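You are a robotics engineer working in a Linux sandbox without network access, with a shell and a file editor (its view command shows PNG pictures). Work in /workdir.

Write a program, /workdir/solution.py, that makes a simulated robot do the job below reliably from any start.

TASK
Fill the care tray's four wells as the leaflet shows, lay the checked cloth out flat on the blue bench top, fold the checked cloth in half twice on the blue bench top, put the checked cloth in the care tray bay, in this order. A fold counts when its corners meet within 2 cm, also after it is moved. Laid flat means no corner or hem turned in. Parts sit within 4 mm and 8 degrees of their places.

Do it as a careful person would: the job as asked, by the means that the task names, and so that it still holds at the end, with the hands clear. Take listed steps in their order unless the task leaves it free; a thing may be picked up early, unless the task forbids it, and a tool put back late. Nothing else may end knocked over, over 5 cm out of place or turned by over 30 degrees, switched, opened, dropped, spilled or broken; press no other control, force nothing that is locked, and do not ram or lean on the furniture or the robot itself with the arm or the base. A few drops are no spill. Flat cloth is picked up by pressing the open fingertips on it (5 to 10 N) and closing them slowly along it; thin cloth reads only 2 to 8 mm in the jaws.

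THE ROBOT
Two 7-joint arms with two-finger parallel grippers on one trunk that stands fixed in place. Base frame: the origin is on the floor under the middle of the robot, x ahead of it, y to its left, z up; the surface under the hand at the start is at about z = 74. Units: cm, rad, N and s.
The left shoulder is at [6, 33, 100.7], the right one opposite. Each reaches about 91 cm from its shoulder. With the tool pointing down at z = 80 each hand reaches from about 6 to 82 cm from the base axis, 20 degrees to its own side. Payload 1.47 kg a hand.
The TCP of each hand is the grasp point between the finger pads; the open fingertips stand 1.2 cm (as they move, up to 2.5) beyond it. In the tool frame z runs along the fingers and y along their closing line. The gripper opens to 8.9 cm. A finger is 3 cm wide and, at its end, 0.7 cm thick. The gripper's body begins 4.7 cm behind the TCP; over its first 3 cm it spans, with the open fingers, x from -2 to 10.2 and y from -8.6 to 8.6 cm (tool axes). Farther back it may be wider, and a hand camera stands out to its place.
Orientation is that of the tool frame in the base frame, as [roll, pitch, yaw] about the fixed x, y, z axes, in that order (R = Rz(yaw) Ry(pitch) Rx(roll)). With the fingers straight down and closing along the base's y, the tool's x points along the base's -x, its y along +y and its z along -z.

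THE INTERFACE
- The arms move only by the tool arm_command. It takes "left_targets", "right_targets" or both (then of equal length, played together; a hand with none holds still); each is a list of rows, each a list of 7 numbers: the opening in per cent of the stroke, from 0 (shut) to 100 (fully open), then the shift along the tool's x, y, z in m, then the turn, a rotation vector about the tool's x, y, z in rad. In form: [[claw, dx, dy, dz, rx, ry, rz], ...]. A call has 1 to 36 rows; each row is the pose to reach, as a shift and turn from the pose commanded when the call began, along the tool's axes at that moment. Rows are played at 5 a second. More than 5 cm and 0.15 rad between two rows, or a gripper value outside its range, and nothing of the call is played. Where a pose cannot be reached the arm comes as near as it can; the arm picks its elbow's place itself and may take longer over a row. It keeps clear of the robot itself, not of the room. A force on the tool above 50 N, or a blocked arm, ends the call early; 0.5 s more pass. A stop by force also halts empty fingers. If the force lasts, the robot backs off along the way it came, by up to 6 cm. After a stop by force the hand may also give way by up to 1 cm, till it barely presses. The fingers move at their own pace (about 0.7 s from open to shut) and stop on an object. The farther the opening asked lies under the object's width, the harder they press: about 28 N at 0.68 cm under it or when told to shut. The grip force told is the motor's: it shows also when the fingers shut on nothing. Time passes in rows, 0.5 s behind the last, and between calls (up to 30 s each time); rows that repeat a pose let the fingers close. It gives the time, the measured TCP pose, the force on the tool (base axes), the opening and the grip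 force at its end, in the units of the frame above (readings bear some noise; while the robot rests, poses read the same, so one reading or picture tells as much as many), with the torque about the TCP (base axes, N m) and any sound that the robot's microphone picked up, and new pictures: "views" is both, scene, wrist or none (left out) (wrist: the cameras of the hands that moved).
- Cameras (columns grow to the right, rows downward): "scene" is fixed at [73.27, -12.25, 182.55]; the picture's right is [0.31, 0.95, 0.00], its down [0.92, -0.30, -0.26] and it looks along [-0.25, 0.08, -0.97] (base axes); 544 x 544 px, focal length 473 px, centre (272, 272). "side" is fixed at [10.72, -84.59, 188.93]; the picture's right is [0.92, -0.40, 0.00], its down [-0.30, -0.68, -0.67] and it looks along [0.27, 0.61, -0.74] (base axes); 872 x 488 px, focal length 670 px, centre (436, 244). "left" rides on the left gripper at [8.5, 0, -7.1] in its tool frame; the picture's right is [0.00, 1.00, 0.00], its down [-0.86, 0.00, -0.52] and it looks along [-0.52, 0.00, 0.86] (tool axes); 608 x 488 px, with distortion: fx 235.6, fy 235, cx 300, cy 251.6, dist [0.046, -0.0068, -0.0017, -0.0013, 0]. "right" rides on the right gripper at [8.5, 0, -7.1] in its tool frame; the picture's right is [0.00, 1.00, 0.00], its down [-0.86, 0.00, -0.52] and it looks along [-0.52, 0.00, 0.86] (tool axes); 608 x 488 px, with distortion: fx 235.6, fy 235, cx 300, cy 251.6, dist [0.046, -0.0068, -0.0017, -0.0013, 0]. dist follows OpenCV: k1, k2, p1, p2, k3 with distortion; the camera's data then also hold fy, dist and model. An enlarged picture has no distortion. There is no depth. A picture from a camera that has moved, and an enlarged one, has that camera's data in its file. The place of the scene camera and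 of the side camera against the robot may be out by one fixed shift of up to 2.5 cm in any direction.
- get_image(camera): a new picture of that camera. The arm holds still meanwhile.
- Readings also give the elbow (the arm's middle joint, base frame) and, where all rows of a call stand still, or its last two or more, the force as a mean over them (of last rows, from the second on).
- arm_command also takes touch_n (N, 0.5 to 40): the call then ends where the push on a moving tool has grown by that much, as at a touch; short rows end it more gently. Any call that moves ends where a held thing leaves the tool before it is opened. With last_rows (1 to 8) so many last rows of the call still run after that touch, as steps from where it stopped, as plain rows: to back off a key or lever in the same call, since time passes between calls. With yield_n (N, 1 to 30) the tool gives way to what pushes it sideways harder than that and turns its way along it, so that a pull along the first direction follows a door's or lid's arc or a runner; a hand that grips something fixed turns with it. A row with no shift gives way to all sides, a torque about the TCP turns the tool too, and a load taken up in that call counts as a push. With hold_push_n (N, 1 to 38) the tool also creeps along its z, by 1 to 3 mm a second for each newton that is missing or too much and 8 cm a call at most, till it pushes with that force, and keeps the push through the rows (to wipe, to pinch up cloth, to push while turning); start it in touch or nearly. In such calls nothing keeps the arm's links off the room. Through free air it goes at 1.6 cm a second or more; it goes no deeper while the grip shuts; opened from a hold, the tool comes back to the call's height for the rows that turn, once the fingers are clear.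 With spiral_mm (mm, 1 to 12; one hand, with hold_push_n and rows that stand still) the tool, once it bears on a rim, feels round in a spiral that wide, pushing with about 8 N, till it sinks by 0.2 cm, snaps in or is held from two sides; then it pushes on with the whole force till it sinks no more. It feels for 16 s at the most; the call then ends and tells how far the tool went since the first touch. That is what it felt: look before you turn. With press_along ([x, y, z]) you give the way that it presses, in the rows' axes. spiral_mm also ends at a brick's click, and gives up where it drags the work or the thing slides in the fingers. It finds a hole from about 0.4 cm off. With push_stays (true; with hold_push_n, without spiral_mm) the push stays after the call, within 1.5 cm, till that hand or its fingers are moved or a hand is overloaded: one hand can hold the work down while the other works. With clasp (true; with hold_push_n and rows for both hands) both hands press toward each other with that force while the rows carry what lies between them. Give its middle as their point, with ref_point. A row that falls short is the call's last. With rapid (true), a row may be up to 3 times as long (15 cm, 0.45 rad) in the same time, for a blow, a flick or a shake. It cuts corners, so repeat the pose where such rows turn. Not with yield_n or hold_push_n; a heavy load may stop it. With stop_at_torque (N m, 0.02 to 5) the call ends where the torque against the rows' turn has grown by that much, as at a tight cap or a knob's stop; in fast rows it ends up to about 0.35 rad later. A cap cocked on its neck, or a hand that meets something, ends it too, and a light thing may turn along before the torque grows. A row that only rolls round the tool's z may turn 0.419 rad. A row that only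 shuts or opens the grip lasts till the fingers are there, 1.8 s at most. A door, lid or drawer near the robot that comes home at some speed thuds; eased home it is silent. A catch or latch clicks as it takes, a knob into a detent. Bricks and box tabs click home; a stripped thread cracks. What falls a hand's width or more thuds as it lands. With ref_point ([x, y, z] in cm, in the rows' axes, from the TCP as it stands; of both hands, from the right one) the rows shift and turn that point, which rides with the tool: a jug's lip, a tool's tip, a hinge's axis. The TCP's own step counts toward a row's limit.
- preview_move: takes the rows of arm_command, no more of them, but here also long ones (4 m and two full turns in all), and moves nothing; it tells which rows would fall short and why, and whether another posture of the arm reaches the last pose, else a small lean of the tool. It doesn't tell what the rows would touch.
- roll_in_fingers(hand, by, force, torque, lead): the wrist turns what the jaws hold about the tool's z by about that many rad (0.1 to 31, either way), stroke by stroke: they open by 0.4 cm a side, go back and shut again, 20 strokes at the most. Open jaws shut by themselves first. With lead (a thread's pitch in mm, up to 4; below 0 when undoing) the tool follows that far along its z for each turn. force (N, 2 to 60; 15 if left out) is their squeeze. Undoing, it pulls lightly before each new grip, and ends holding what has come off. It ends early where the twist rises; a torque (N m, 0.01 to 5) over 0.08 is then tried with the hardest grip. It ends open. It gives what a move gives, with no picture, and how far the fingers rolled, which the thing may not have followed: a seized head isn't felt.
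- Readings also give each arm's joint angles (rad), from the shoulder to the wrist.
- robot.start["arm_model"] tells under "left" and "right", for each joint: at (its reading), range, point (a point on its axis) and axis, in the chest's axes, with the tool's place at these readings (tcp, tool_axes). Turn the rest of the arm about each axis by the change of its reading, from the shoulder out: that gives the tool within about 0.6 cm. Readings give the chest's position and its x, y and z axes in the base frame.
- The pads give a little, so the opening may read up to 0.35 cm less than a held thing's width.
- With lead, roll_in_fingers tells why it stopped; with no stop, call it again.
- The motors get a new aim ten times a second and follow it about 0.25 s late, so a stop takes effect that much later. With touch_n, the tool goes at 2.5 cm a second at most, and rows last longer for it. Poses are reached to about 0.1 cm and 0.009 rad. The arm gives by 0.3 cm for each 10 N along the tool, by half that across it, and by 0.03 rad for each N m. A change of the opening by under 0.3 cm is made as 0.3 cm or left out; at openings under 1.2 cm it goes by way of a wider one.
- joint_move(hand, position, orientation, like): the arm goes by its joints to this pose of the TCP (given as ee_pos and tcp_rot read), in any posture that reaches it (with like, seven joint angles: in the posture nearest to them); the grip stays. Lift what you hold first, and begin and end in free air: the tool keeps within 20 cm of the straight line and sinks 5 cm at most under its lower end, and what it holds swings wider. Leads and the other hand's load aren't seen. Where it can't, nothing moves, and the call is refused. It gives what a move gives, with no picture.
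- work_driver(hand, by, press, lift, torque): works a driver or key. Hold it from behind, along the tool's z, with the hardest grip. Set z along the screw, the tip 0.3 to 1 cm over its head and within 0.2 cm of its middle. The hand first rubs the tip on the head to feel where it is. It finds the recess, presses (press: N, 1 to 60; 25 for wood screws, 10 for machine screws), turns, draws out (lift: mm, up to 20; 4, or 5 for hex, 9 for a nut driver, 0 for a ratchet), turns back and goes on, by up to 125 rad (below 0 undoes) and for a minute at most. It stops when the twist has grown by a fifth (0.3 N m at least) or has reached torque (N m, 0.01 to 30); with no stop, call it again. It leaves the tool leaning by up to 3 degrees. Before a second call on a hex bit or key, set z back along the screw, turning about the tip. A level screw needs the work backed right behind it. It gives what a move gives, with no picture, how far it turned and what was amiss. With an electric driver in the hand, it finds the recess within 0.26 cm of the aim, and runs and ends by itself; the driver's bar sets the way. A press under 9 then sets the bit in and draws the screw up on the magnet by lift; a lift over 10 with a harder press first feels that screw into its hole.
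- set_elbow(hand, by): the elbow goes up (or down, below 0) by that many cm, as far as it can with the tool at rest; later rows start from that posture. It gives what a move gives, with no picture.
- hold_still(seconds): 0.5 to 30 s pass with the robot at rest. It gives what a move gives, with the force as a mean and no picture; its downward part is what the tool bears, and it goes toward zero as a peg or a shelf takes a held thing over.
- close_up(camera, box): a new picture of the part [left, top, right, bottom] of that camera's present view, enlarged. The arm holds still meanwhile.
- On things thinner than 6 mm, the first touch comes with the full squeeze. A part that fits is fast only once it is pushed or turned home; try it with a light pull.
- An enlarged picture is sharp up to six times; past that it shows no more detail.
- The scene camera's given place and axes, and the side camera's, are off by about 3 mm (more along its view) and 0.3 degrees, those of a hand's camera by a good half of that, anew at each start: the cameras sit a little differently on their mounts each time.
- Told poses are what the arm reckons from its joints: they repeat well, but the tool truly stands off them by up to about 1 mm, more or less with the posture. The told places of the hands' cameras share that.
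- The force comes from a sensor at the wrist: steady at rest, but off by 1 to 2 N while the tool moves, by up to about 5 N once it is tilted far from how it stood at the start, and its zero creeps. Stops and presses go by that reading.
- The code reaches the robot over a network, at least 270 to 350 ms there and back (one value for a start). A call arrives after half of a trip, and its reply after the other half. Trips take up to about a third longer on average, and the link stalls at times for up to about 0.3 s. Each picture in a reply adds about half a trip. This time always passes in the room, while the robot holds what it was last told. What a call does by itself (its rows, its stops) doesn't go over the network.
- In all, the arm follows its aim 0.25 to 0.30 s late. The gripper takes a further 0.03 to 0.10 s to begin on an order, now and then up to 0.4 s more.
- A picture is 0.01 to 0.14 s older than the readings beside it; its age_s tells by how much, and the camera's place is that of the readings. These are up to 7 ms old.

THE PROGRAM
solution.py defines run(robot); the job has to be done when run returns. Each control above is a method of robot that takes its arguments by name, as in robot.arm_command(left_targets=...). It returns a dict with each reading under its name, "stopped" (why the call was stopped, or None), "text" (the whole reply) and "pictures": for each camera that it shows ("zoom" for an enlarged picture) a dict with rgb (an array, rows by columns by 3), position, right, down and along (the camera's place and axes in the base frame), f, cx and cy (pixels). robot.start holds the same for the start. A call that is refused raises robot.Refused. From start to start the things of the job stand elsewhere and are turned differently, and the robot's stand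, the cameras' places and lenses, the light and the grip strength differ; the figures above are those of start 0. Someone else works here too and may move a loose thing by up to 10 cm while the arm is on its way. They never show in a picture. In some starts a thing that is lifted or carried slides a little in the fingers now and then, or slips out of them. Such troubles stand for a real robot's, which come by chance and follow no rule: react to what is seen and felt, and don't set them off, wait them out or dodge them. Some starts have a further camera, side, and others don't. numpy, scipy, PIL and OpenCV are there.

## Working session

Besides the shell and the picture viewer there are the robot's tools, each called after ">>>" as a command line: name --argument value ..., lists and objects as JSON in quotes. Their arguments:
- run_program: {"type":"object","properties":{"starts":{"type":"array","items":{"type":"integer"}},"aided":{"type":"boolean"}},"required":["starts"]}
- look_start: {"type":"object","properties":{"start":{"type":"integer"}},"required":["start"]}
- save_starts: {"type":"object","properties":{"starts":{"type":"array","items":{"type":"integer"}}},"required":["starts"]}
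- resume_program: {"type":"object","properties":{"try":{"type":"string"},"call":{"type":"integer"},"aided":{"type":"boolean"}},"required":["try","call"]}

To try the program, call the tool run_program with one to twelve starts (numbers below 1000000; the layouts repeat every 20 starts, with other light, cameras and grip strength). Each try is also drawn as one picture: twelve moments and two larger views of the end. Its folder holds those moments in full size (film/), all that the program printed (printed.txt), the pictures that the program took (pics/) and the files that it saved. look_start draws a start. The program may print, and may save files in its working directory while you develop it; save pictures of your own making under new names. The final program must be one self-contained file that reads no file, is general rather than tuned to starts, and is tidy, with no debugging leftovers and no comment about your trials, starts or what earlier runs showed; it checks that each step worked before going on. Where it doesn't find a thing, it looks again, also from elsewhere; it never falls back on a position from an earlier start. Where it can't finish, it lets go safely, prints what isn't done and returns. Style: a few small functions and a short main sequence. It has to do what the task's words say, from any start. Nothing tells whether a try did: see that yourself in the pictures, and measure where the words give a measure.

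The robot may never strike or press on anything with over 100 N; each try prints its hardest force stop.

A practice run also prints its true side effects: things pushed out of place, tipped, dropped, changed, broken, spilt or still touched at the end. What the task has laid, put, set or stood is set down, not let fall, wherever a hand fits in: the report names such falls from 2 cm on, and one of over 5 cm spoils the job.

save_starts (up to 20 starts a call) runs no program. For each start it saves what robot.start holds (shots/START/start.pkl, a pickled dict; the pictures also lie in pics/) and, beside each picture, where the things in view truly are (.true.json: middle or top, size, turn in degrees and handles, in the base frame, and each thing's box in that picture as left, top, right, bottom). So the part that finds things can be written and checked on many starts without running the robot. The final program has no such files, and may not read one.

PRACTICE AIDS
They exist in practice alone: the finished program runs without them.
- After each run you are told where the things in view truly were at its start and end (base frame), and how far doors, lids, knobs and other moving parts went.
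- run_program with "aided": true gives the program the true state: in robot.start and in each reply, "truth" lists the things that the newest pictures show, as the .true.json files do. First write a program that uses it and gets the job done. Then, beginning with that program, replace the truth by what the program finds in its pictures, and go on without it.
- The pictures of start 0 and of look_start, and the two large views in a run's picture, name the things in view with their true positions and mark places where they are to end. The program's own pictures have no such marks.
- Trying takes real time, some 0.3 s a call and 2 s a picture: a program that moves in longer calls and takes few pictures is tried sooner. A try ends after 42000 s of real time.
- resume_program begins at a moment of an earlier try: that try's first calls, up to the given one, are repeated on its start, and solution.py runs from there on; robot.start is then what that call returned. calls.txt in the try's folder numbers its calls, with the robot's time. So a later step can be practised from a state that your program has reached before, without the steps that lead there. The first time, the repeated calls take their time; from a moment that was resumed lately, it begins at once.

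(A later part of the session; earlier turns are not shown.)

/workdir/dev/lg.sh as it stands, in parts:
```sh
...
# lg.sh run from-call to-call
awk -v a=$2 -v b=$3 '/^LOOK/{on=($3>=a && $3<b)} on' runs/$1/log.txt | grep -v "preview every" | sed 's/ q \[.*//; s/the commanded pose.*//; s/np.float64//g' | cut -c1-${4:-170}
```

>>> run_program --starts '[61,63,64,65,68,69,72,74,75,77,78,79]' --aided true

```text
start 61: the program ran to its end; ended at 1449 s after 567 calls; force stops 0; side effects: none; picture: runs/054_start61/film.png
truly, at the start (base frame, cm): flax oil bottle middle [58.6, -4.9, 78.9], turned -87.0 degrees; wax tin middle [47.1, -9.7, 75.7], turned -107.0 degrees; scouring salt jar middle [55.4, -44.1, 77.5], turned 109.0 degrees; pot brush middle [59.6, -28.4, 77.5], turned 105.0 degrees; checked cloth middle [46.2, 34.8, 75.7], its own corners [[42.7, 39.3, 74.1], [34.9, 35.6, 74.7], [52.8, 34.6, 74.7], [55.0, 43.1, 74.1]], 28% lying open; blue bench top top [53.0, 5.0, 74.0], turned -90.0 degrees; care tray bay top [33.5, -28.0, 74.6], turned -90.0 degrees; leaflet middle [75.9, -28.8, 87.3], turned -90.0 degrees; care tray middle [36.6, -28.0, 75.4], turned -90.0 degrees
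truly, at the end (base frame, cm): flax oil bottle middle [47.5, -19.8, 80.3], turned -85.0 degrees; wax tin middle [47.4, -25.3, 77.1], turned 124.0 degrees; scouring salt jar middle [47.4, -30.9, 78.9], turned 112.0 degrees; pot brush middle [47.4, -36.1, 78.9], turned 110.0 degrees; checked cloth middle [47.7, 26.8, 75.5], its own corners [[48.6, 41.5, 74.1], [49.6, 31.9, 74.1], [48.9, 38.9, 74.1], [52.6, 12.5, 74.1]], 25% lying open; blue bench top top [53.0, 5.0, 74.0], turned -90.0 degrees; care tray bay top [33.5, -28.0, 74.6], turned -90.0 degrees; care tray middle [36.6, -28.0, 75.4], turned -90.0 degrees; leaflet middle [75.9, -28.8, 87.3], turned -90.0 degrees
filled 72 138.0; 77: 29% TIP 90; 96: 34% EDGE 0; 116: 40% EDGE 0; 136: 43% EDGE 0; 156: 45% TIP 90; 177: 30% EDGE 180; 197: 33% EDGE 180; 217: 31% EDGE 180; 237: 34% TIP 90; 256: 36% EDGE 0; 276: 47% EDGE 0; 296: 47% EDGE 180; 314: 86% HEM 0; 331: 95% WIPE; 342: 99% WIPE; 353: 101% FOLD1 120; 371: 52% (1.3) FOLD2 FAILED 195; 388: 50% (2.2) FOLD2 FAILED 195; 405: 49% (2.4) FOLD2 195; 428: 31% (3.0) TIP FAILED 90; 447: 31% (3.0) TIP 90; 467: 27% TIP 90; 488: 24% TIP 90; 509: 23% TIP 90; 530: 23% TIP 90; 551: 24% TIP 90; TROUBLE the cloth does not lie folded in the bay;

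start 63: the program ran to its end; ended at 879 s after 394 calls; force stops 0; side effects: none; picture: runs/054_start63/film.png
truly, at the start (base frame, cm): flax oil bottle middle [66.1, -22.9, 78.9], turned -64.0 degrees; wax tin middle [69.4, -8.2, 75.7], turned 157.0 degrees; scouring salt jar middle [65.4, -45.6, 77.5], turned -87.0 degrees; pot brush middle [64.6, -38.9, 77.5], turned -122.0 degrees; checked cloth middle [44.5, 33.4, 75.7], its own corners [[41.4, 37.7, 74.1], [33.1, 35.7, 74.9], [51.4, 32.4, 74.1], [55.0, 39.3, 74.1]], 27% lying open; blue bench top top [58.0, 0.0, 74.0], turned -90.0 degrees; care tray bay top [38.5, -33.0, 74.6], turned -90.0 degrees
truly, at the end (base frame, cm): flax oil bottle middle [52.8, -24.6, 80.3], turned -25.0 degrees; wax tin middle [52.7, -30.0, 77.1], turned 117.0 degrees; scouring salt jar middle [63.9, -49.4, 77.5], turned -77.0 degrees; pot brush middle [64.6, -38.9, 77.5], turned -122.0 degrees; checked cloth middle [44.5, 33.4, 75.7], its own corners [[41.4, 37.7, 74.1], [33.1, 35.7, 74.9], [51.4, 32.4, 74.1], [55.0, 39.3, 74.1]], 27% lying open; blue bench top top [58.0, 0.0, 74.0], turned -90.0 degrees; care tray bay top [38.8, -32.7, 74.6], turned -90.0 degrees; care tray middle [41.8, -32.7, 75.4], turned -90.0 degrees
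RETRY wax tin 104.7; RETRY wax tin 141.9; RETRY scouring salt jar 236.7; RETRY scouring salt jar 304.9; RETRY scouring salt jar 370.4; RETRY scouring salt jar 435.9; SPIRAL scouring salt jar; RETRY scouring salt jar 519.0; RETRY scouring salt jar 601.5; RETRY scouring salt jar 667.8; RETRY scouring salt jar 736.0; RETRY scouring salt jar 776.8; RETRY scouring salt jar 843.6; TROUBLE the scouring salt jar is not in its well;

start 64: the program ran to its end; ended at 532 s after 230 calls; force stops 0; side effects: none; picture: runs/054_start64/film.png
truly, at the start (base frame, cm): flax oil bottle middle [72.5, -37.0, 78.9], turned 89.0 degrees; wax tin middle [75.0, -29.1, 75.7], turned 40.0 degrees; scouring salt jar middle [75.0, -15.7, 77.5], turned -99.0 degrees; pot brush middle [58.3, 4.4, 77.5], turned -80.0 degrees; checked cloth middle [55.7, 42.4, 75.8], its own corners [[52.4, 47.2, 74.1], [45.4, 43.4, 75.5], [62.3, 42.5, 74.1], [67.7, 47.9, 74.4]], 25% lying open; blue bench top top [68.0, 10.0, 74.0], turned -90.0 degrees; care tray bay top [48.5, -23.0, 74.6], turned -90.0 degrees; care tray middle [51.6, -23.0, 75.4], turned -90.0 degrees
truly, at the end (base frame, cm): flax oil bottle middle [62.5, -14.8, 80.3], turned 92.0 degrees; wax tin middle [62.5, -20.3, 77.1], turned 85.0 degrees; scouring salt jar middle [62.5, -25.9, 78.9], turned -73.0 degrees; pot brush middle [62.5, -31.2, 78.9], turned -76.0 degrees; checked cloth middle [48.3, -22.7, 75.0], its own corners [[55.8, -14.5, 75.9], [55.8, -14.5, 75.3], [56.0, -14.6, 75.2], [55.8, -14.8, 75.0]], 26% lying open; blue bench top top [68.0, 10.0, 74.0], turned -90.0 degrees; care tray bay top [48.6, -23.0, 74.6], turned -90.0 degrees; care tray middle [51.6, -23.0, 75.4], turned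 -90.0 degrees
filled 68 137.4; 75: 26% TIP 90; 97: 38% EDGE 180; 117: 48% HEM 0; 135: 90% WIPE; 146: 101% WIPE; 157: 102% FOLD1 120; 175: 52% (0.4) FOLD2 195; 198: 27% (2.4) STOW; 212: 26% (0.3) SEATED 4;

start 65: the program ran to its end; ended at 1441 s after 548 calls; force stops 0; side effects: none; picture: runs/054_start65/film.png
truly, at the start (base frame, cm): flax oil bottle middle [76.1, -35.3, 78.9], turned -162.0 degrees; wax tin middle [69.3, -23.1, 75.7], turned -96.0 degrees; scouring salt jar middle [61.2, -20.7, 77.5], turned -159.0 degrees; pot brush middle [75.3, -47.6, 77.5], turned -82.0 degrees; checked cloth middle [62.7, 27.3, 75.7], its own corners [[57.9, 33.8, 74.1], [50.0, 25.6, 74.9], [71.4, 27.6, 74.1], [69.3, 39.1, 74.1]], 31% lying open; blue bench top top [68.0, -10.0, 74.0], turned -90.0 degrees; care tray bay top [48.5, -43.0, 74.6], turned -90.0 degrees; care tray middle [51.6, -43.0, 75.4], turned -90.0 degrees
truly, at the end (base frame, cm): flax oil bottle middle [62.6, -34.5, 80.3], turned -118.0 degrees; wax tin middle [62.5, -40.1, 77.1], turned -125.0 degrees; scouring salt jar middle [62.4, -45.7, 78.9], turned -111.0 degrees; pot brush middle [62.3, -51.0, 78.9], turned -32.0 degrees; checked cloth middle [64.5, -0.4, 74.8], its own corners [[69.7, 20.7, 74.6], [56.9, 1.8, 74.1], [63.5, -21.4, 74.3], [70.1, -11.1, 75.1]], 42% lying open; blue bench top top [68.0, -10.0, 74.0], turned -90.0 degrees; care tray bay top [48.5, -42.7, 74.6], turned -90.0 degrees; care tray middle [51.6, -42.7, 75.4], turned -90.0 degrees
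SPIRAL flax oil bottle; RETRY pot brush 141.0; RETRY pot brush 181.6; filled 107 239.8; 114: 32% TIP 70; 131: 42% EDGE 180; 151: 51% EDGE 180; 171: 49% HEM 0; 189: 95% WIPE; 200: 99% WIPE; 211: 99% MEND 1.7; 226: 97% WIPE; 237: 99% MEND 1.5; 252: 94% WIPE; 263: 90% HEM 0; 280: 95% WIPE; 291: 100% WIPE; 302: 100% FOLD1 120; 320: 52% (0.4) FOLD2 FAILED 195; 337: 51% (2.2) FOLD2 195; 360: 31% (1.4) HEM FAILED 180; 379: 22% TIP 70; 400: 23% (4.3) TIP 70; 420: 30% (2.0) EDGE 0; 440: 36% EDGE 0; 460: 33% EDGE 0; 480: 34% EDGE FAILED 180; 496: 35% EDGE 0; 516: 37% TIP 110; 532: 37% EDGE 0; TROUBLE the cloth does not lie folded in the bay;

start 68: the program ran to its end; ended at 575 s after 249 calls; force stops 0; side effects: none; picture: runs/054_start68/film.png
truly, at the start (base frame, cm): flax oil bottle middle [76.1, -24.0, 78.9], turned 114.0 degrees; wax tin middle [75.5, -46.4, 75.7], turned 88.0 degrees; scouring salt jar middle [76.5, -32.6, 77.5], turned 84.0 degrees; pot brush middle [61.5, -3.1, 77.5], turned 11.0 degrees; checked cloth middle [58.5, 41.4, 75.8], its own corners [[53.7, 42.2, 74.1], [49.6, 36.0, 75.1], [64.9, 45.5, 74.1], [60.3, 53.4, 74.1]], 26% lying open; blue bench top top [73.0, 0.0, 74.0], turned -90.0 degrees; care tray bay top [53.5, -33.0, 74.6], turned -90.0 degrees
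truly, at the end (base frame, cm): flax oil bottle middle [67.4, -24.9, 80.3], turned 27.0 degrees; wax tin middle [67.5, -30.3, 77.1], turned 170.0 degrees; scouring salt jar middle [67.5, -36.0, 78.9], turned 143.0 degrees; pot brush middle [67.4, -41.3, 78.9], turned 12.0 degrees; checked cloth middle [53.0, -32.9, 75.0], its own corners [[60.9, -24.6, 75.3], [60.2, -24.6, 75.1], [61.0, -24.5, 74.9], [60.9, -25.0, 74.7]], 27% lying open; blue bench top top [73.0, 0.0, 74.0], turned -90.0 degrees; care tray bay top [53.5, -33.0, 74.6], turned -90.0 degrees; care tray middle [56.6, -33.0, 75.4], turned -90.0 degrees
filled 68 134.5; 75: 27% TIP 70; 97: 22% TIP FAILED 70; 117: 23% EDGE 0; 135: 63% HEM 180; 153: 96% WIPE; 164: 101% WIPE; 175: 102% FOLD1 120; 193: 53% (0.6) FOLD2 195; 216: 27% (2.2) STOW; 231: 26% (0.8) SEATED 4;

start 69: the program ran to its end; ended at 1455 s after 551 calls; force stops 0; side effects: none; picture: runs/054_start69/film.png
truly, at the start (base frame, cm): flax oil bottle middle [70.5, -28.9, 78.9], turned -106.0 degrees; wax tin middle [72.2, -10.5, 75.7], turned -6.0 degrees; scouring salt jar middle [61.4, -11.1, 77.5], turned -177.0 degrees; pot brush middle [69.2, -43.8, 77.5], turned 105.0 degrees; checked cloth middle [55.7, 36.2, 75.7], its own corners [[48.5, 40.3, 74.1], [44.8, 31.4, 75.0], [59.8, 41.4, 77.7], [57.6, 47.1, 74.1]], 23% lying open; blue bench top top [68.0, 5.0, 74.0], turned -90.0 degrees; care tray bay top [48.5, -28.0, 74.6], turned -90.0 degrees
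truly, at the end (base frame, cm): flax oil bottle middle [62.4, -19.8, 80.3], turned -39.0 degrees; wax tin middle [62.5, -25.3, 77.1], turned 32.0 degrees; scouring salt jar middle [62.5, -30.9, 78.9], turned 41.0 degrees; pot brush middle [62.5, -36.3, 78.9], turned 105.0 degrees; checked cloth middle [51.4, 7.4, 74.4], its own corners [[37.8, 23.9, 74.5], [36.7, -7.6, 74.6], [68.8, -8.3, 74.6], [64.0, 22.8, 74.1]], 88% lying open; blue bench top top [68.0, 5.0, 74.0], turned -90.0 degrees; care tray bay top [48.5, -28.0, 74.6], turned -90.0 degrees; care tray middle [51.6, -28.0, 75.4], turned -90.0 degrees
filled 69 136.0; 74: 24% TIP 90; 93: 27% TIP 90; 112: 48% EDGE 180; 132: 50% EDGE 180; 152: 51% HEM 0; 169: 97% WIPE; 180: 101% WIPE; 191: 102% FOLD1 120; 209: 53% (1.1) FOLD2 195; 232: 28% (2.6) TIP FAILED 90; 249: 23% TIP 90; 269: 38% TIP 90; 290: 39% EDGE 0; 310: 40% EDGE 0; 330: 49% EDGE 0; 350: 50% EDGE 0; 370: 54% HEM FAILED 180; 386: 56% EDGE 0; 406: 57% HEM 180; 424: 58% EDGE 180; 442: 58% TIP 90; 461: 36% EDGE 0; 481: 42% HEM 180; 499: 79% EDGE 0; 517: 95% HEM FAILED 0; 536: 92% HEM 180; TROUBLE the cloth does not lie folded in the bay;

start 72: the program ran to its end; ended at 1211 s after 480 calls; force stops 1, the hardest at 65 N; side effects: none; picture: runs/054_start72/film.png
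truly, at the start (base frame, cm): flax oil bottle middle [68.7, -9.5, 78.9], turned 19.0 degrees; wax tin middle [58.5, 9.5, 75.7], turned 89.0 degrees; scouring salt jar middle [51.5, 5.1, 77.5], turned -132.0 degrees; pot brush middle [69.7, -21.5, 77.5], turned 146.0 degrees; checked cloth middle [61.8, 43.9, 75.7], its own corners [[56.5, 47.3, 74.1], [48.9, 40.7, 74.7], [69.8, 44.6, 74.1], [68.5, 54.7, 74.1]], 31% lying open; blue bench top top [63.0, 10.0, 74.0], turned -90.0 degrees; care tray bay top [43.5, -23.0, 74.6], turned -90.0 degrees
truly, at the end (base frame, cm): flax oil bottle middle [57.4, -14.7, 80.3], turned 23.0 degrees; wax tin middle [57.5, -20.3, 77.1], turned 10.0 degrees; scouring salt jar middle [57.4, -25.9, 78.9], turned -131.0 degrees; pot brush middle [57.4, -31.2, 78.9], turned 145.0 degrees; checked cloth middle [43.4, -22.8, 75.0], its own corners [[51.1, -14.9, 74.9], [51.2, -14.9, 74.7], [51.2, -14.9, 76.0], [50.9, -14.7, 75.8]], 27% lying open; blue bench top top [63.0, 10.0, 74.0], turned -90.0 degrees; care tray bay top [43.5, -23.0, 74.6], turned -90.0 degrees; care tray middle [46.6, -23.0, 75.4], turned -90.0 degrees
filled 68 133.2; 75: 33% TIP 90; 92: 48% HEM 0; 110: 77% HEM FAILED 150; 130: 87% HEM 0; 147: 94% WIPE; 158: 101% WIPE; 169: 101% FOLD1 120; 187: 52% (0.5) FOLD2 FAILED 195; 204: 50% (1.6) FOLD2 195; 227: 27% (2.5) TIP 90; 248: 30% EDGE 180; 266: 40% TIP 90; 287: 42% HEM 180; 305: 65% HEM 0; 323: 72% EDGE 0; 341: 79% EDGE 180; 359: 89% WIPE; 370: 99% WIPE; 381: 100% MEND 1.6; 396: 96% WIPE; 407: 100% FOLD1 120; 425: 52% (0.5) FOLD2 195; 448: 27% (1.9) STOW; 462: 26% (0.4) SEATED 4;

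start 74: the program ran to its end; ended at 591 s after 253 calls; force stops 0; side effects: none; picture: runs/054_start74/film.png
truly, at the start (base frame, cm): flax oil bottle middle [65.8, -35.6, 78.9], turned -26.0 degrees; wax tin middle [60.5, -18.3, 75.7], turned -52.0 degrees; scouring salt jar middle [64.8, -49.4, 77.5], turned 51.0 degrees; pot brush middle [66.2, -27.4, 77.5], turned -119.0 degrees; checked cloth middle [49.0, 21.6, 75.9], its own corners [[45.1, 26.1, 74.1], [38.6, 19.4, 75.3], [56.1, 23.6, 74.1], [57.4, 30.6, 74.2]], 24% lying open; blue bench top top [58.0, -5.0, 74.0], turned -90.0 degrees; care tray bay top [38.5, -38.0, 74.6], turned -90.0 degrees; care tray middle [41.6, -38.0, 75.4], turned -90.0 degrees
truly, at the end (base frame, cm): flax oil bottle middle [52.5, -29.8, 80.3], turned 16.0 degrees; wax tin middle [52.5, -35.4, 77.1], turned 153.0 degrees; scouring salt jar middle [52.5, -40.9, 78.9], turned 56.0 degrees; pot brush middle [52.5, -46.3, 78.9], turned -54.0 degrees; checked cloth middle [39.1, -38.1, 75.1], its own corners [[31.5, -29.6, 74.7], [32.2, -28.8, 74.7], [32.3, -28.6, 74.8], [35.0, -29.4, 75.3]], 26% lying open; blue bench top top [58.0, -5.0, 74.0], turned -90.0 degrees; care tray bay top [38.5, -38.0, 74.6], turned -90.0 degrees; care tray middle [41.6, -38.0, 75.4], turned -90.0 degrees
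filled 69 135.0; 79: 25% TIP 90; 100: 39% EDGE 180; 120: 53% EDGE 180; 140: 58% HEM 0; 158: 92% WIPE; 169: 99% WIPE; 180: 100% FOLD1 240; 198: 51% (0.5) FOLD2 195; 221: 26% (1.8) STOW; 235: 26% (3.5) SEATED 4;

start 75: the program ran to its end; ended at 1358 s after 526 calls; force stops 0; side effects: none; picture: runs/054_start75/film.png
truly, at the start (base frame, cm): flax oil bottle middle [71.7, -16.9, 78.9], turned -38.0 degrees; wax tin middle [71.6, 1.9, 75.7], turned -160.0 degrees; scouring salt jar middle [73.5, -24.1, 77.5], turned -94.0 degrees; pot brush middle [73.0, -32.9, 77.5], turned -25.0 degrees; checked cloth middle [54.7, 46.0, 75.8], its own corners [[47.7, 47.4, 74.1], [45.6, 38.4, 74.8], [60.8, 50.8, 74.1], [57.3, 58.5, 74.3]], 27% lying open; blue bench top top [68.0, 10.0, 74.0], turned -90.0 degrees; care tray bay top [48.5, -23.0, 74.6], turned -90.0 degrees; pizza box lid flap middle [55.0, -94.5, 74.1], turned to 0.0 degrees (shut 90.0, open 0.0)
truly, at the end (base frame, cm): flax oil bottle middle [63.4, -16.7, 80.4], turned -39.0 degrees; wax tin middle [62.6, -20.2, 77.1], turned -117.0 degrees; scouring salt jar middle [62.6, -25.8, 78.9], turned -91.0 degrees; pot brush middle [62.5, -31.0, 78.9], turned -26.0 degrees; checked cloth middle [52.4, 17.3, 74.5], its own corners [[62.7, 11.8, 75.1], [61.9, 12.3, 76.2], [60.6, 11.2, 74.1], [62.2, 12.5, 74.1]], 26% lying open; blue bench top top [68.0, 10.0, 74.0], turned -90.0 degrees; care tray bay top [48.7, -22.8, 74.6], turned -91.0 degrees; care tray middle [51.7, -22.8, 75.4], turned -91.0 degrees
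truly, parts that move: pizza box lid flap turns from 90 (shut) to 0 (open) degrees: 0 at the start, 0 to 0 on the way, 0 at the end
SPIRAL flax oil bottle; filled 69 145.4; 76: 29% TIP 90; 95: 40% HEM 0; 113: 78% HEM 180; 132: 88% WIPE; 143: 101% WIPE; 154: 102% FOLD1 120; 172: 52% (0.4) FOLD2 FAILED 195; 189: 50% (0.6) FOLD2 195; 212: 28% (2.4) TIP FAILED 90; 229: 24% TIP 90; 249: 33% TIP 90; 273: 37% TIP 90; 290: 37% EDGE 180; 310: 55% HEM 0; 328: 95% WIPE; 339: 99% WIPE; 350: 99% FOLD1 120; 368: 52% (1.4) FOLD2 195; 391: 28% (2.8) TIP FAILED 90; 408: 21% TIP 90; 428: 34% (3.2) EDGE 0; 446: 61% HEM 180; 464: 92% WIPE; 475: 98% WIPE; 486: 99% FOLD1 120; 504: 52% (1.2) FOLD2 195; TROUBLE the cloth does not lie folded in the bay;

start 77: the program ran to its end; ended at 748 s after 315 calls; force stops 0; side effects: none; picture: runs/054_start77/film.png
truly, at the start (base frame, cm): flax oil bottle middle [67.9, -46.8, 78.9], turned -32.0 degrees; wax tin middle [68.1, -21.4, 75.7], turned -21.0 degrees; scouring salt jar middle [67.8, -31.3, 77.5], turned -122.0 degrees; pot brush middle [67.3, -1.7, 77.5], turned -2.0 degrees; checked cloth middle [48.3, 26.1, 75.8], its own corners [[45.8, 30.2, 74.1], [37.9, 27.8, 75.6], [54.4, 24.2, 74.1], [57.2, 31.8, 74.1]], 24% lying open; blue bench top top [63.0, 0.0, 74.0], turned -90.0 degrees; care tray bay top [43.5, -33.0, 74.6], turned -90.0 degrees; care tray middle [46.6, -33.0, 75.4], turned -90.0 degrees; leaflet middle [85.6, -24.5, 87.3], turned -93.0 degrees
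truly, at the end (base frame, cm): flax oil bottle middle [57.5, -24.7, 80.3], turned -29.0 degrees; wax tin middle [57.5, -30.4, 77.1], turned -21.0 degrees; scouring salt jar middle [57.5, -35.9, 78.9], turned -123.0 degrees; pot brush middle [57.5, -41.2, 78.9], turned 1.0 degrees; checked cloth middle [43.7, -32.3, 75.0], its own corners [[52.1, -24.5, 75.2], [52.1, -24.5, 75.4], [52.3, -25.2, 74.7], [51.9, -24.6, 74.7]], 26% lying open; blue bench top top [63.0, 0.0, 74.0], turned -90.0 degrees; care tray bay top [43.5, -33.0, 74.6], turned -90.0 degrees; care tray middle [46.6, -33.0, 75.4], turned -90.0 degrees
filled 68 139.3; 78: 25% TIP 90; 99: 37% EDGE 0; 117: 56% HEM 180; 135: 96% WIPE; 146: 99% WIPE; 157: 99% MEND 1.5; 169: 97% WIPE; 180: 99% MEND 1.6; 192: 94% WIPE; 203: 91% HEM 0; 220: 98% WIPE; 231: 101% WIPE; 242: 102% FOLD1 120; 260: 53% (0.3) FOLD2 195; 283: 27% (1.4) STOW; 297: 26% (0.7) SEATED 4;

start 78: the program ran to its end; ended at 1149 s after 463 calls; force stops 0; side effects: none; picture: runs/054_start78/film.png
truly, at the start (base frame, cm): flax oil bottle middle [55.9, -57.5, 78.9], turned 161.0 degrees; wax tin middle [53.2, -23.2, 75.7], turned 21.0 degrees; scouring salt jar middle [59.1, -49.4, 77.5], turned -178.0 degrees; pot brush middle [61.5, -9.0, 77.5], turned -175.0 degrees; checked cloth middle [41.7, 27.5, 75.8], its own corners [[38.5, 32.4, 74.1], [30.9, 29.7, 75.2], [48.1, 27.5, 74.9], [52.6, 33.6, 74.1]], 25% lying open; blue bench top top [53.0, -10.0, 74.0], turned -90.0 degrees; care tray bay top [33.5, -43.0, 74.6], turned -90.0 degrees; care tray middle [36.6, -43.0, 75.4], turned -90.0 degrees; leaflet middle [75.7, -46.7, 87.3], turned -90.0 degrees
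truly, at the end (base frame, cm): flax oil bottle middle [47.4, -34.8, 80.3], turned 147.0 degrees; wax tin middle [47.5, -40.3, 77.1], turned -21.0 degrees; scouring salt jar middle [47.5, -45.9, 78.9], turned 179.0 degrees; pot brush middle [47.5, -51.1, 78.9], turned -178.0 degrees; checked cloth middle [48.1, 4.1, 74.3], its own corners [[37.1, 19.6, 74.8], [37.5, 19.2, 74.1], [66.8, 2.3, 74.1], [66.3, 2.8, 74.1]], 52% lying open; blue bench top top [53.0, -10.0, 74.0], turned -90.0 degrees; care tray bay top [33.5, -43.0, 74.6], turned -90.0 degrees; care tray middle [36.6, -43.0, 75.4], turned -90.0 degrees; leaflet middle [75.7, -46.7, 87.3], turned -90.0 degrees
filled 72 138.2; 82: 26% TIP 90; 103: 37% EDGE 180; 121: 58% EDGE 180; 141: 62% HEM 0; 158: 88% WIPE; 169: 98% WIPE; 180: 100% MEND 1.4; 192: 98% WIPE; 203: 100% MEND 1.4; 215: 98% WIPE; 226: 99% MEND 1.3; 238: 97% WIPE; 249: 99% FOLD1 240; 267: 52% (0.4) FOLD2 FAILED 195; 284: 51% (1.5) FOLD2 195; 307: 29% (1.9) TIP 90; 325: 42% EDGE 0; 345: 49% HEM 180; 362: 91% WIPE; 373: 98% WIPE; 384: 100% MEND 1.2; 396: 97% WIPE; 407: 99% HEM 180; 424: 93% WIPE; 435: 101% WIPE; 446: 101% FOLD1 240; TROUBLE the cloth does not lie folded in the bay;

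start 79: the program ran to its end; ended at 1422 s after 576 calls; force stops 0; side effects: none; picture: runs/054_start79/film.png
truly, at the start (base frame, cm): flax oil bottle middle [61.1, -17.9, 78.9], turned -168.0 degrees; wax tin middle [51.5, 2.6, 75.7], turned -166.0 degrees; scouring salt jar middle [61.1, -25.7, 77.5], turned 122.0 degrees; pot brush middle [60.5, -9.2, 77.5], turned 4.0 degrees; checked cloth middle [50.3, 42.5, 75.8], its own corners [[46.0, 46.9, 74.1], [38.4, 42.2, 75.3], [55.3, 41.6, 74.1], [60.0, 50.5, 74.6]], 26% lying open; blue bench top top [58.0, 10.0, 74.0], turned -90.0 degrees; care tray bay top [38.6, -23.0, 74.6], turned -90.0 degrees; care tray middle [41.6, -23.0, 75.4], turned -90.0 degrees
truly, at the end (base frame, cm): flax oil bottle middle [52.6, -14.5, 80.3], turned -163.0 degrees; wax tin middle [52.6, -20.1, 77.1], turned -144.0 degrees; scouring salt jar middle [52.5, -25.7, 78.9], turned -171.0 degrees; pot brush middle [52.5, -31.1, 78.9], turned -81.0 degrees; checked cloth middle [47.5, 17.2, 74.1], its own corners [[64.3, 34.2, 74.1], [30.8, 33.9, 74.1], [30.8, 0.2, 74.2], [64.5, 0.5, 74.3]], 100% lying open; blue bench top top [58.0, 10.0, 74.0], turned -90.0 degrees; care tray bay top [38.7, -22.8, 74.6], turned -90.0 degrees; care tray middle [41.8, -22.8, 75.4], turned -90.0 degrees
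RETRY scouring salt jar 122.4; RETRY scouring salt jar 188.0; RETRY scouring salt jar 250.7; SPIRAL scouring salt jar; RETRY scouring salt jar 309.5; SPIRAL scouring salt jar; filled 186 417.0; 193: 28% TIP 90; 212: 31% TIP 90; 233: 34% EDGE 0; 253: 39% HEM 180; 271: 70% HEM 180; 289: 97% WIPE; 300: 99% WIPE; 311: 100% MEND 1.4; 326: 96% WIPE; 337: 98% MEND 1.1; 352: 90% WIPE; 363: 95% HEM 180; 380: 94% WIPE; 391: 100% WIPE; 402: 100% MEND 1.3; 417: 91% WIPE; 428: 95% HEM 0; 445: 94% WIPE; 456: 100% WIPE; 467: 100% FOLD1 120; 485: 51% (0.4) FOLD2 FAILED 195; 502: 50% (0.4) FOLD2 FAILED 195; 519: 48% (0.5) HEM 180; 538: 47% (0.5) HEM 0; 555: 93% WIPE; 566: 100% WIPE; TROUBLE the cloth does not lie folded in the bay;
```

```bash
cd /workdir
for s in 61 64 65 68 69 72 74 75 77 78 79; do echo == $s; awk '/^FOLD1/{on=1} /^(TIP|HEM|EDGE|WIPE|SEATED)/{on=0} on' runs/054_start$s/log.txt | grep -E "^FOLD|FOLDED|pinch|STOP" | sed 's/ q \[.*//; s/FOLDED ahead.side.z//; s/ F \[.*\] open/ open/; s/   pinch \(.\)[a-z]* \[[^]]*\]/\1/; s/\[\[/[/; s/\], \[/|/g; s/,//g' | awk '/^FOLD2 FAILED/{printf "FAILED\n"; getline; next} /^FOLD[12]/{printf "%s ",$1; getline; print; next} {printf "%s; ",substr($0,1,60)}'; echo; done
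```

```text
== 61
FOLD1    [-7.8 -17.3 0.1|-7.5 -16.5 0.1|-7.9 17.0 0.1|-8.0 15.7 1.2]]
r open 0.29 ff 12.4; FAILED
r open 0.32 ff 4.6; FAILED
r open 1.01 ff 26.5; l open 0.47 ff 18.8; FOLD2    [-6.5 8.8 0.1|-10.7 -2.4 0.1|-8.8 0.0 0.1|-6.9 6.7 0.1]]
l open 0.0 ff 22.5; 
== 64
FOLD1    [-7.8 -16.6 0.8|-7.7 -16.8 0.2|-7.3 16.8 0.1|-7.5 16.5 0.2]]
r open 0.44 ff 16.4; l open 0.4 ff 28.0; FOLD2    [-8.2 8.1 0.8|-8.0 7.9 0.5|-8.0 8.1 0.1|-5.9 8.6 0.3]]
r open 0.53 ff 20.3; 
== 65
FOLD1    [-7.8 16.9 0.1|-8.0 17.0 0.3|-8.1 -16.7 1.1|-7.7 -16.8 0.9]]
r open 0.28 ff 11.9; FAILED
r open 1.23 ff 23.8; l open 0.39 ff 25.9; FOLD2    [-11.2 0.4 0.3|-6.8 7.0 0.1|-6.9 8.4 0.4|-10.6 0.1 1.8]]
r open 0.81 ff 9.9; l open 0.76 ff 19.3;    STOP call 367 t=917.7 stopped in row 13 (right hand): the; 
== 68
FOLD1    [-8.1 -17.2 0.3|-7.5 -17.0 0.1|-7.9 16.6 0.1|-8.1 16.7 0.3]]
r open 0.52 ff 28.1; l open 0.44 ff 28.0; FOLD2    [-8.5 7.9 0.5|-8.2 7.2 0.4|-8.3 8.0 0.1|-6.3 8.3 0.1]]
r open 0.52 ff 27.8; 
== 69
FOLD1    [-7.7 -17.1 0.3|-7.9 -16.1 0.4|-8.2 17.1 0.2|-7.9 16.7 0.1]]
r open 0.71 ff 24.6; l open 0.44 ff 17.3; FOLD2    [-8.3 7.0 0.8|-7.0 7.3 0.8|-6.4 8.8 0.1|-8.0 7.8 1.2]]
l open 0.13 ff 28.2;    STOP call 241 t=591.9 stopped in row 31 (left hand): the ; 
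== 72
FOLD1    [-8.2 17.1 0.4|-8.0 -16.9 0.2|-7.7 -17.1 0.1|-8.0 16.6 0.2]]
r open 0.28 ff 8.8; FAILED
r open 0.48 ff 18.1; l open 0.36 ff 11.0; FOLD2    [-7.0 8.3 0.1|-6.3 9.4 0.1|-8.2 8.0 0.1|-7.9 7.5 0.1]]
l open 0.24 ff 28.0; FOLD1    [-7.7 16.3 0.1|-7.8 15.8 1.7|-7.8 -16.9 1.0|-7.5 -16.7 0.7]]
r open 0.64 ff 15.3; l open 0.44 ff 28.3; FOLD2    [-8.2 7.8 0.1|-6.6 8.3 0.1|-8.3 8.2 1.3|-8.4 7.6 0.9]]
r open 0.52 ff 17.2; 
== 74
FOLD1    [-8.4 -16.7 0.8|-8.0 -16.4 0.1|-8.0 16.5 0.1|-8.1 16.4 0.2]]
l open 0.61 ff 11.0; r open 0.46 ff 28.1; FOLD2    [-6.8 -7.6 0.1|-8.2 -7.0 0.1|-8.6 -7.6 0.2|-8.3 -7.6 0.4]]
r open 0.53 ff 20.1; 
== 75
FOLD1    [-8.2 16.8 0.7|-7.9 -16.8 0.2|-7.6 -17.1 0.1|-8.1 16.5 0.1]]
r open 0.32 ff 22.7; FAILED
r open 0.49 ff 14.3; l open 0.4 ff 22.7; FOLD2    [-6.9 8.1 0.1|-6.4 9.3 0.1|-8.1 8.4 0.3|-8.0 7.6 0.2]]
l open 0.32 ff 2.3; FOLD1    [-8.2 17.1 0.1|-8.0 16.1 0.1|-7.7 -17.2 0.1|-8.0 -15.8 0.5]]
r open 0.88 ff 20.7; l open 0.4 ff 22.5; FOLD2    [-6.0 8.8 0.8|-8.0 7.4 0.9|-8.1 6.9 0.8|-6.8 7.2 1.0]]
l open 0.13 ff 23.1; FOLD1    [-7.8 -16.9 0.7|-7.4 -15.7 1.8|-7.8 16.6 1.0|-7.6 16.4 0.7]]
r open 0.59 ff 15.2; l open 0.4 ff 22.8; FOLD2    [-8.4 8.0 1.1|-7.8 7.3 2.2|-6.2 8.0 0.1|-8.1 7.2 0.1]]

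== 77
FOLD1    [-7.7 -16.9 0.1|-8.1 -16.9 0.4|-8.0 16.8 0.9|-7.7 16.7 0.6]]
r open 0.55 ff 17.7; l open 0.4 ff 28.0; FOLD2    [-8.4 8.2 0.4|-8.2 8.5 0.6|-7.0 8.2 0.1|-8.1 7.9 0.1]]
r open 0.53 ff 28.1; 
== 78
FOLD1    [-7.9 16.5 1.0|-7.7 -16.6 0.9|-8.0 -16.5 0.3|-7.6 16.7 1.0]]
l open 0.24 ff 27.5; FAILED
l open 1.29 ff 28.0; r open 0.65 ff 20.8; FOLD2    [-6.6 -8.2 0.8|-7.2 -6.4 0.1|-10.7 0.3 0.1|-10.2 -1.4 2.3]]
l open 0.27 ff 5.2; FOLD1    [-8.1 -17.2 0.8|-7.9 -16.7 0.1|-7.9 17.1 0.1|-8.1 16.4 0.1]]

== 79
FOLD1    [-7.9 -17.0 1.1|-7.5 -17.0 0.8|-7.7 16.8 0.1|-7.8 16.7 0.8]]
r open 0.32 ff 28.0; FAILED
r open 0.28 ff 28.4; FAILED
l open 0.55 ff 5.3; r open 0.44 ff 27.4; 
```

```bash
cd /workdir && sed 's/ q \[.*//; s/np.float64//g' runs/054_start63/log.txt | cut -c1-150 | sed -n '14,95p'
```

```text
   STOP call 17 t=44.1 stopped in row 6 (right hand): the force on the tool changed by as much as was asked; the 
   down right [52.5, -24.8, 5.0, -90.1, 32.7, 0.2, 0.1] F [-0.1, 0.0, 0.1] open 3.56 ff 16.8
   measure [ 52.54 -24.79] 0.72
   measure [ 52.56 -24.64] 0.85
   measure [ 52.42 -30.36] 0.67
   find wax tin (array([69.7, -8.2]), 0, None) 1.0
   measure [69.48 -8.38] 0.95
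   grip right [69.5, -8.3, 1.6, 31.0, 48.4, 0.2, 0.4] F [0.0, -0.3, 0.1] open 4.95 ff 16.2
  way [[70.0, -8.0, 6.0, 31.0], [43.0, -8.0, 6.0, -90.0], [43.0, -30.0, 6.0, -90.0], [52.0, -30.0, 6.0, -90.0]]
  TRUE wax tin [-0.02  0.16] foot 77.1 tilt 0 t 74.9
   STOP call 33 t=77.2 stopped in row 6 (right hand): the force on the tool changed by as much as was asked; the 
   down right [52.4, -30.5, 3.1, -90.2, 48.4, 0.4, -0.2] F [-0.3, -0.5, 0.4] open 4.95 ff 16.1
   measure [ 52.47 -30.44] 0.9
   measure [ 52.45 -30.12] 0.62
  way [[53.0, -30.0, 6.0, -90.0], [60.0, -30.0, 6.0, 31.0], [60.0, -8.0, 6.0, 31.0], [69.0, -8.0, 6.0, 31.0]]
   STOP call 45 t=103.3 stopped in row 5 (right hand): the force on the tool changed by as much as was asked; the 
RETRY wax tin 104.7
  TRUE wax tin [69.5 -8.3] foot 74.0 tilt 0 t 104.7
   find wax tin (array([69.4, -8.5]), 0, None) 1.0
   find scouring salt jar (array([ 65.2, -45.4]), 0, None) 0.97
   find pot brush (array([ 64.5, -38.7]), 0, None) 1.0
   measure [ 52.78 -30.53] 0.31
   measure [ 52.66 -29.31] 0.27
   measure [ 52.44 -30.36] 0.67
   find wax tin (array([69.4, -8.5]), 0, None) 1.0
   find wax tin (array([69.7, -8.2]), 0, None) 1.0
   measure [69.52 -8.43] 0.95
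   grip right [69.6, -8.4, 1.6, 30.9, 48.4, -0.2, 0.3] F [0.3, -0.1, 0.2] open 4.95 ff 16.9
  way [[70.0, -8.0, 6.0, 31.0], [43.0, -8.0, 6.0, -90.0], [43.0, -30.0, 6.0, -90.0], [52.0, -30.0, 6.0, -90.0]]
   STOP call 64 t=140.6 stopped in row 10 (right hand): the held thing left the tool; the commanded pose is now th
RETRY wax tin 141.9
  TRUE wax tin [62.7 -7.1] foot 74.0 tilt 0 t 141.9
   find wax tin (array([62.7, -7.2]), 0, None) 1.0
   find scouring salt jar (array([ 65.4, -45.2]), 0, None) 0.99
   find pot brush (array([ 64.7, -38.4]), 0, None) 0.79
   find pot brush (array([ 64.5, -39.1]), 0, None) 1.0
   measure [ 52.79 -30.47] 0.29
   measure [ 52.95 -28.91] 0.23
   measure [ 52.44 -30.35] 0.68
   find wax tin (array([62.6, -7.3]), 0, None) 1.0
   find wax tin (array([62.7, -7.4]), 0, None) 1.0
   measure [62.64 -7.35] 0.89
   grip right [62.6, -7.4, 1.5, -85.7, 48.4, 0.1, -0.1] F [0.3, 0.1, 0.1] open 4.95 ff 16.3
  way [[63.0, -7.0, 6.0, -86.0], [60.0, -30.0, 6.0, -90.0], [60.0, -30.0, 6.0, -90.0], [52.0, -30.0, 6.0, -90.0]]
  TRUE wax tin [0.06 0.25] foot 77.5 tilt 0 t 184.4
   STOP call 86 t=186.5 stopped in row 6 (right hand): the force on the tool changed by as much as was asked; the 
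   down right [52.4, -30.4, 3.3, -89.9, 48.4, 0.2, 0.1] F [-0.3, -1.0, -0.4] open 4.93 ff 16.1
   measure [ 52.44 -30.19] 0.91
   measure [ 52.46 -29.9 ] 0.58
   measure [ 52.41 -35.98] 0.8
   find scouring salt jar (array([ 65.3, -45.8]), 0, None) 0.95
   measure [ 65.36 -45.69] 0.77
   grip right [65.3, -45.7, 2.9, -91.6, 36.0, -0.0, -0.2] F [-0.2, -0.4, 0.1] open 3.87 ff 16.8
  way [[65.0, -46.0, 7.0, -92.0], [52.0, -44.0, 7.0, -90.0], [52.0, -44.0, 7.0, -90.0], [52.0, -36.0, 7.0, -90.0]]
  TRUE scouring salt jar [-0.01  0.18] foot 77.5 tilt 0 t 210.4
   STOP call 101 t=212.8 stopped in row 6 (right hand): the force on the tool changed by as much as was asked; the 
   down right [52.5, -36.0, 4.3, -90.1, 36.0, -0.1, 0.2] F [0.2, -0.3, -0.1] open 3.87 ff 16.5
   measure [ 52.54 -36.03] 0.95
   measure [ 52.55 -35.69] 0.61
  way [[53.0, -36.0, 7.0, -90.0], [65.0, -54.0, 7.0, -92.0], [65.0, -54.0, 7.0, -92.0], [65.0, -46.0, 7.0, -92.0]]
   STOP call 112 t=235.3 stopped in row 5 (right hand): the force on the tool changed by as much as was asked; the 
RETRY scouring salt jar 236.7
  TRUE scouring salt jar [ 65.5 -45.6] foot 74.0 tilt 0 t 236.7
   find scouring salt jar (array([ 65.2, -45.4]), 0, None) 0.97
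   find pot brush (array([ 64.4, -38.6]), 0, None) 1.0
   measure [ 53.43 -36.56] 0.34
   measure [ 52.8  -34.97] 0.33
   measure [ 52.44 -35.97] 0.77
   find scouring salt jar (array([ 65.2, -45.7]), 0, None) 0.92
   find scouring salt jar (array([ 65.3, -45.9]), 0, None) 0.96
   measure [ 65.41 -45.8 ] 0.76
   grip right [65.4, -45.8, 2.9, -91.9, 36.0, -0.2, -0.2] F [-0.1, -0.4, 0.1] open 3.87 ff 16.5
  way [[65.0, -46.0, 7.0, -92.0], [52.0, -44.0, 7.0, -90.0], [52.0, -44.0, 7.0, -90.0], [52.0, -36.0, 7.0, -90.0]]
  TRUE scouring salt jar [0.06 0.17] foot 77.5 tilt 0 t 278.5
   STOP call 132 t=280.9 stopped in row 6 (right hand): the force on the tool changed by as much as was asked; the 
   down right [52.5, -36.0, 4.3, -89.9, 36.0, -0.0, 0.2] F [0.2, -0.2, 0.0] open 3.87 ff 16.6
   measure [ 52.53 -35.96] 0.95
   measure [ 52.51 -35.65] 0.68
  way [[53.0, -36.0, 7.0, -90.0], [65.0, -54.0, 7.0, -92.0], [65.0, -54.0, 7.0, -92.0], [65.0, -46.0, 7.0, -92.0]]
   STOP call 143 t=303.6 stopped in row 5 (right hand): the force on the tool changed by as much as was asked; the 
RETRY scouring salt jar 304.9
  TRUE scouring salt jar [ 65.5 -45.7] foot 74.0 tilt 0 t 304.9
```

```bash
cd /workdir && sed 's/ q \[.*//; s/np.float64//g' runs/054_start75/log.txt | cut -c1-150 | sed -n '1,24p'; tail -12 runs/054_start75/log.txt | cut -c1-120; echo; sed 's/ q \[.*//; s/np.float64//g' runs/054_start79/log.txt | cut -c1-130 | grep -E "TRUE|measure|RETRY|SPIRAL|down|STOP" | sed -n '17,45p'
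```

```text
   find wax tin (array([71.7,  1.7]), 0, None) 1.0
   find scouring salt jar (array([ 73.1, -24.3]), 0, None) 0.96
   find flax oil bottle (array([ 71.6, -17.1]), 0, None) 0.97
   find pot brush (array([ 72.9, -33. ]), 0, None) 0.9
   measure [ 62.66 -20.27] 0.92
   measure [ 62.33 -20.21] 0.87
  lens [ 0.03 -0.17 -0.  ]
   measure [ 62.54 -14.65] 0.94
   find flax oil bottle (array([ 71.9, -17. ]), 0, None) 0.95
   measure [ 71.8  -16.89] 0.68
   grip right [71.8, -16.9, 3.7, -86.3, 32.7, -0.1, -0.1] F [-0.4, -0.4, 2.3] open 3.56 ff 18.2
  way [[72.0, -17.0, 8.0, -86.0], [63.0, -15.0, 8.0, -90.0], [63.0, -15.0, 8.0, -90.0], [63.0, -15.0, 8.0, -90.0]]
  TRUE flax oil bottle [0.06 0.05] foot 77.2 tilt 0 t 39.8
   STOP call 17 t=41.4 stopped in row 4 (right hand): the force on the tool changed by as much as was asked; the 
   down right [62.5, -14.7, 6.3, -90.0, 32.7, -0.0, 0.0] F [-0.7, -0.5, -0.7] open 3.56 ff 18.3
   spiral right [62.5, -14.8, 4.9, -89.5, 32.7, 0.8, 0.5] F [2.9, 2.5, 5.3] open 3.53 ff 17.8
SPIRAL flax oil bottle
   measure [ 62.64 -14.62] 0.7
   measure [ 62.61 -14.54] 0.88
   measure [ 62.66 -20.12] 0.88
   find wax tin (array([71.7,  1.9]), 0, None) 1.0
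   measure [71.65  1.96] 0.94
   grip right [71.6, 1.9, 1.5, -132.1, 48.4, 8.8, 4.6] F [0.1, 0.2, 0.8] open 4.97 ff 17.9
  way [[72.0, 2.0, 11.0, -132.0], [71.0, -20.0, 11.0, -90.0], [71.0, -20.0, 11.0, -90.0], [63.0, -20.0, 11.0, -90.0]]
LOOK call 504 t 1300.0 area 52.0 true 0.51 [[75.5, 13.0, 74.7], [74.3, 12.8, 75.8], [46.5, -3.7, 75.0], [46.6, -3.4, 74.
   preview every row is in reach
  plan merit 1.3 [52. 17.] 195 {'right': [[61.0, 6.0, 300.0], [69.0, 15.0, 285.0], [47.0, 9.0, 285.0]], 'left': [[54.0, 
   pinch right [60.7, 5.7, 0.3, -59.7, 0.0, 0.3, -0.0] F [1.2, -0.8, 3.4] open 0.59 ff 15.2 q [0.7, 0.9, -0.2, 1.2, 0.2,
   pinch left [53.9, 17.3, 0.2, 120.3, 0.0, 0.1, 0.3] F [-0.5, 0.8, 0.7] open 0.4 ff 22.8 q [-0.4, 0.6, 0.7, 2.1, -0.6, 
   hang t 1334.4 corners [[69.4, 13.6, 75.6], [72.0, 15.2, 77.4], [67.0, 13.8, 76.0], [67.7, 13.9, 76.2]] open 0.07 top 
    right [68.7, 14.7, 17.0, -75.0, 0.0, 18.3, 13.9] F [0.8, 1.1, 0.8] open 0.59 ff 15.0 q [0.8, 0.9, -0.2, 1.0, 0.2, 0.
    left [65.2, 27.8, 17.1, 104.9, 0.0, -0.1, 0.2] F [-0.6, -1.4, 0.4] open 0.4 ff 23.2 q [-0.5, 0.6, 0.8, 1.5, -0.5, 1.
FOLD2 195
  FOLDED ahead/side/z [[-8.4, 8.0, 1.1], [-7.8, 7.3, 2.2], [-6.2, 8.0, 0.1], [-8.1, 7.2, 0.1]]
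Not done: the cloth does not lie folded in the bay
TROUBLE the cloth does not lie folded in the bay

   measure [ 52.32 -25.91] 0.83
   measure [ 60.92 -25.79] 0.86
  TRUE scouring salt jar [ 0.08 -0.09] foot 77.4 tilt 0 t 96.8
   STOP call 47 t=99.2 stopped in row 6 (right hand): the force on the tool changed by as much as was asked; the 
   down right [52.4, -25.9, 4.4, -89.9, 36.0, -0.1, -0.1] F [0.2, -0.1, 0.3] open 3.84 ff 27.2
   measure [ 52.3  -25.96] 0.95
   measure [ 52.31 -25.65] 0.65
   STOP call 58 t=121.1 stopped in row 5 (right hand): the force on the tool changed by as much as was asked; the 
RETRY scouring salt jar 122.4
  TRUE scouring salt jar [ 61.1 -25.8] foot 74.0 tilt 0 t 122.4
   measure [ 53.28 -26.51] 0.36
   measure [ 52.54 -25.06] 0.31
   measure [ 52.29 -25.92] 0.84
   measure [ 60.97 -25.87] 0.85
  TRUE scouring salt jar [ 0.01 -0.08] foot 77.0 tilt 0 t 163.1
   STOP call 78 t=165.3 stopped in row 6 (right hand): the force on the tool changed by as much as was asked; the 
   down right [52.3, -25.9, 4.8, -90.2, 36.0, 0.1, -0.0] F [-0.3, -0.1, 0.6] open 3.84 ff 27.8
   measure [ 52.22 -26.04] 0.95
   measure [ 52.25 -25.72] 0.69
   STOP call 89 t=186.7 stopped in row 5 (right hand): the force on the tool changed by as much as was asked; the 
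RETRY scouring salt jar 188.0
  TRUE scouring salt jar [ 61.2 -25.9] foot 74.0 tilt 0 t 188.0
   measure [ 53.34 -26.46] 0.37
   measure [ 52.7  -24.78] 0.35
   measure [ 52.29 -25.92] 0.84
   measure [ 61.06 -25.95] 0.86
  TRUE scouring salt jar [0.11 0.02] foot 77.4 tilt 0 t 228.2
   STOP call 109 t=230.6 stopped in row 6 (right hand): the force on the tool changed by as much as was asked; the 
   down right [52.4, -25.9, 4.4, -89.8, 36.0, 0.0, 0.0] F [-0.5, -0.2, -0.2] open 3.89 ff 26.8
```

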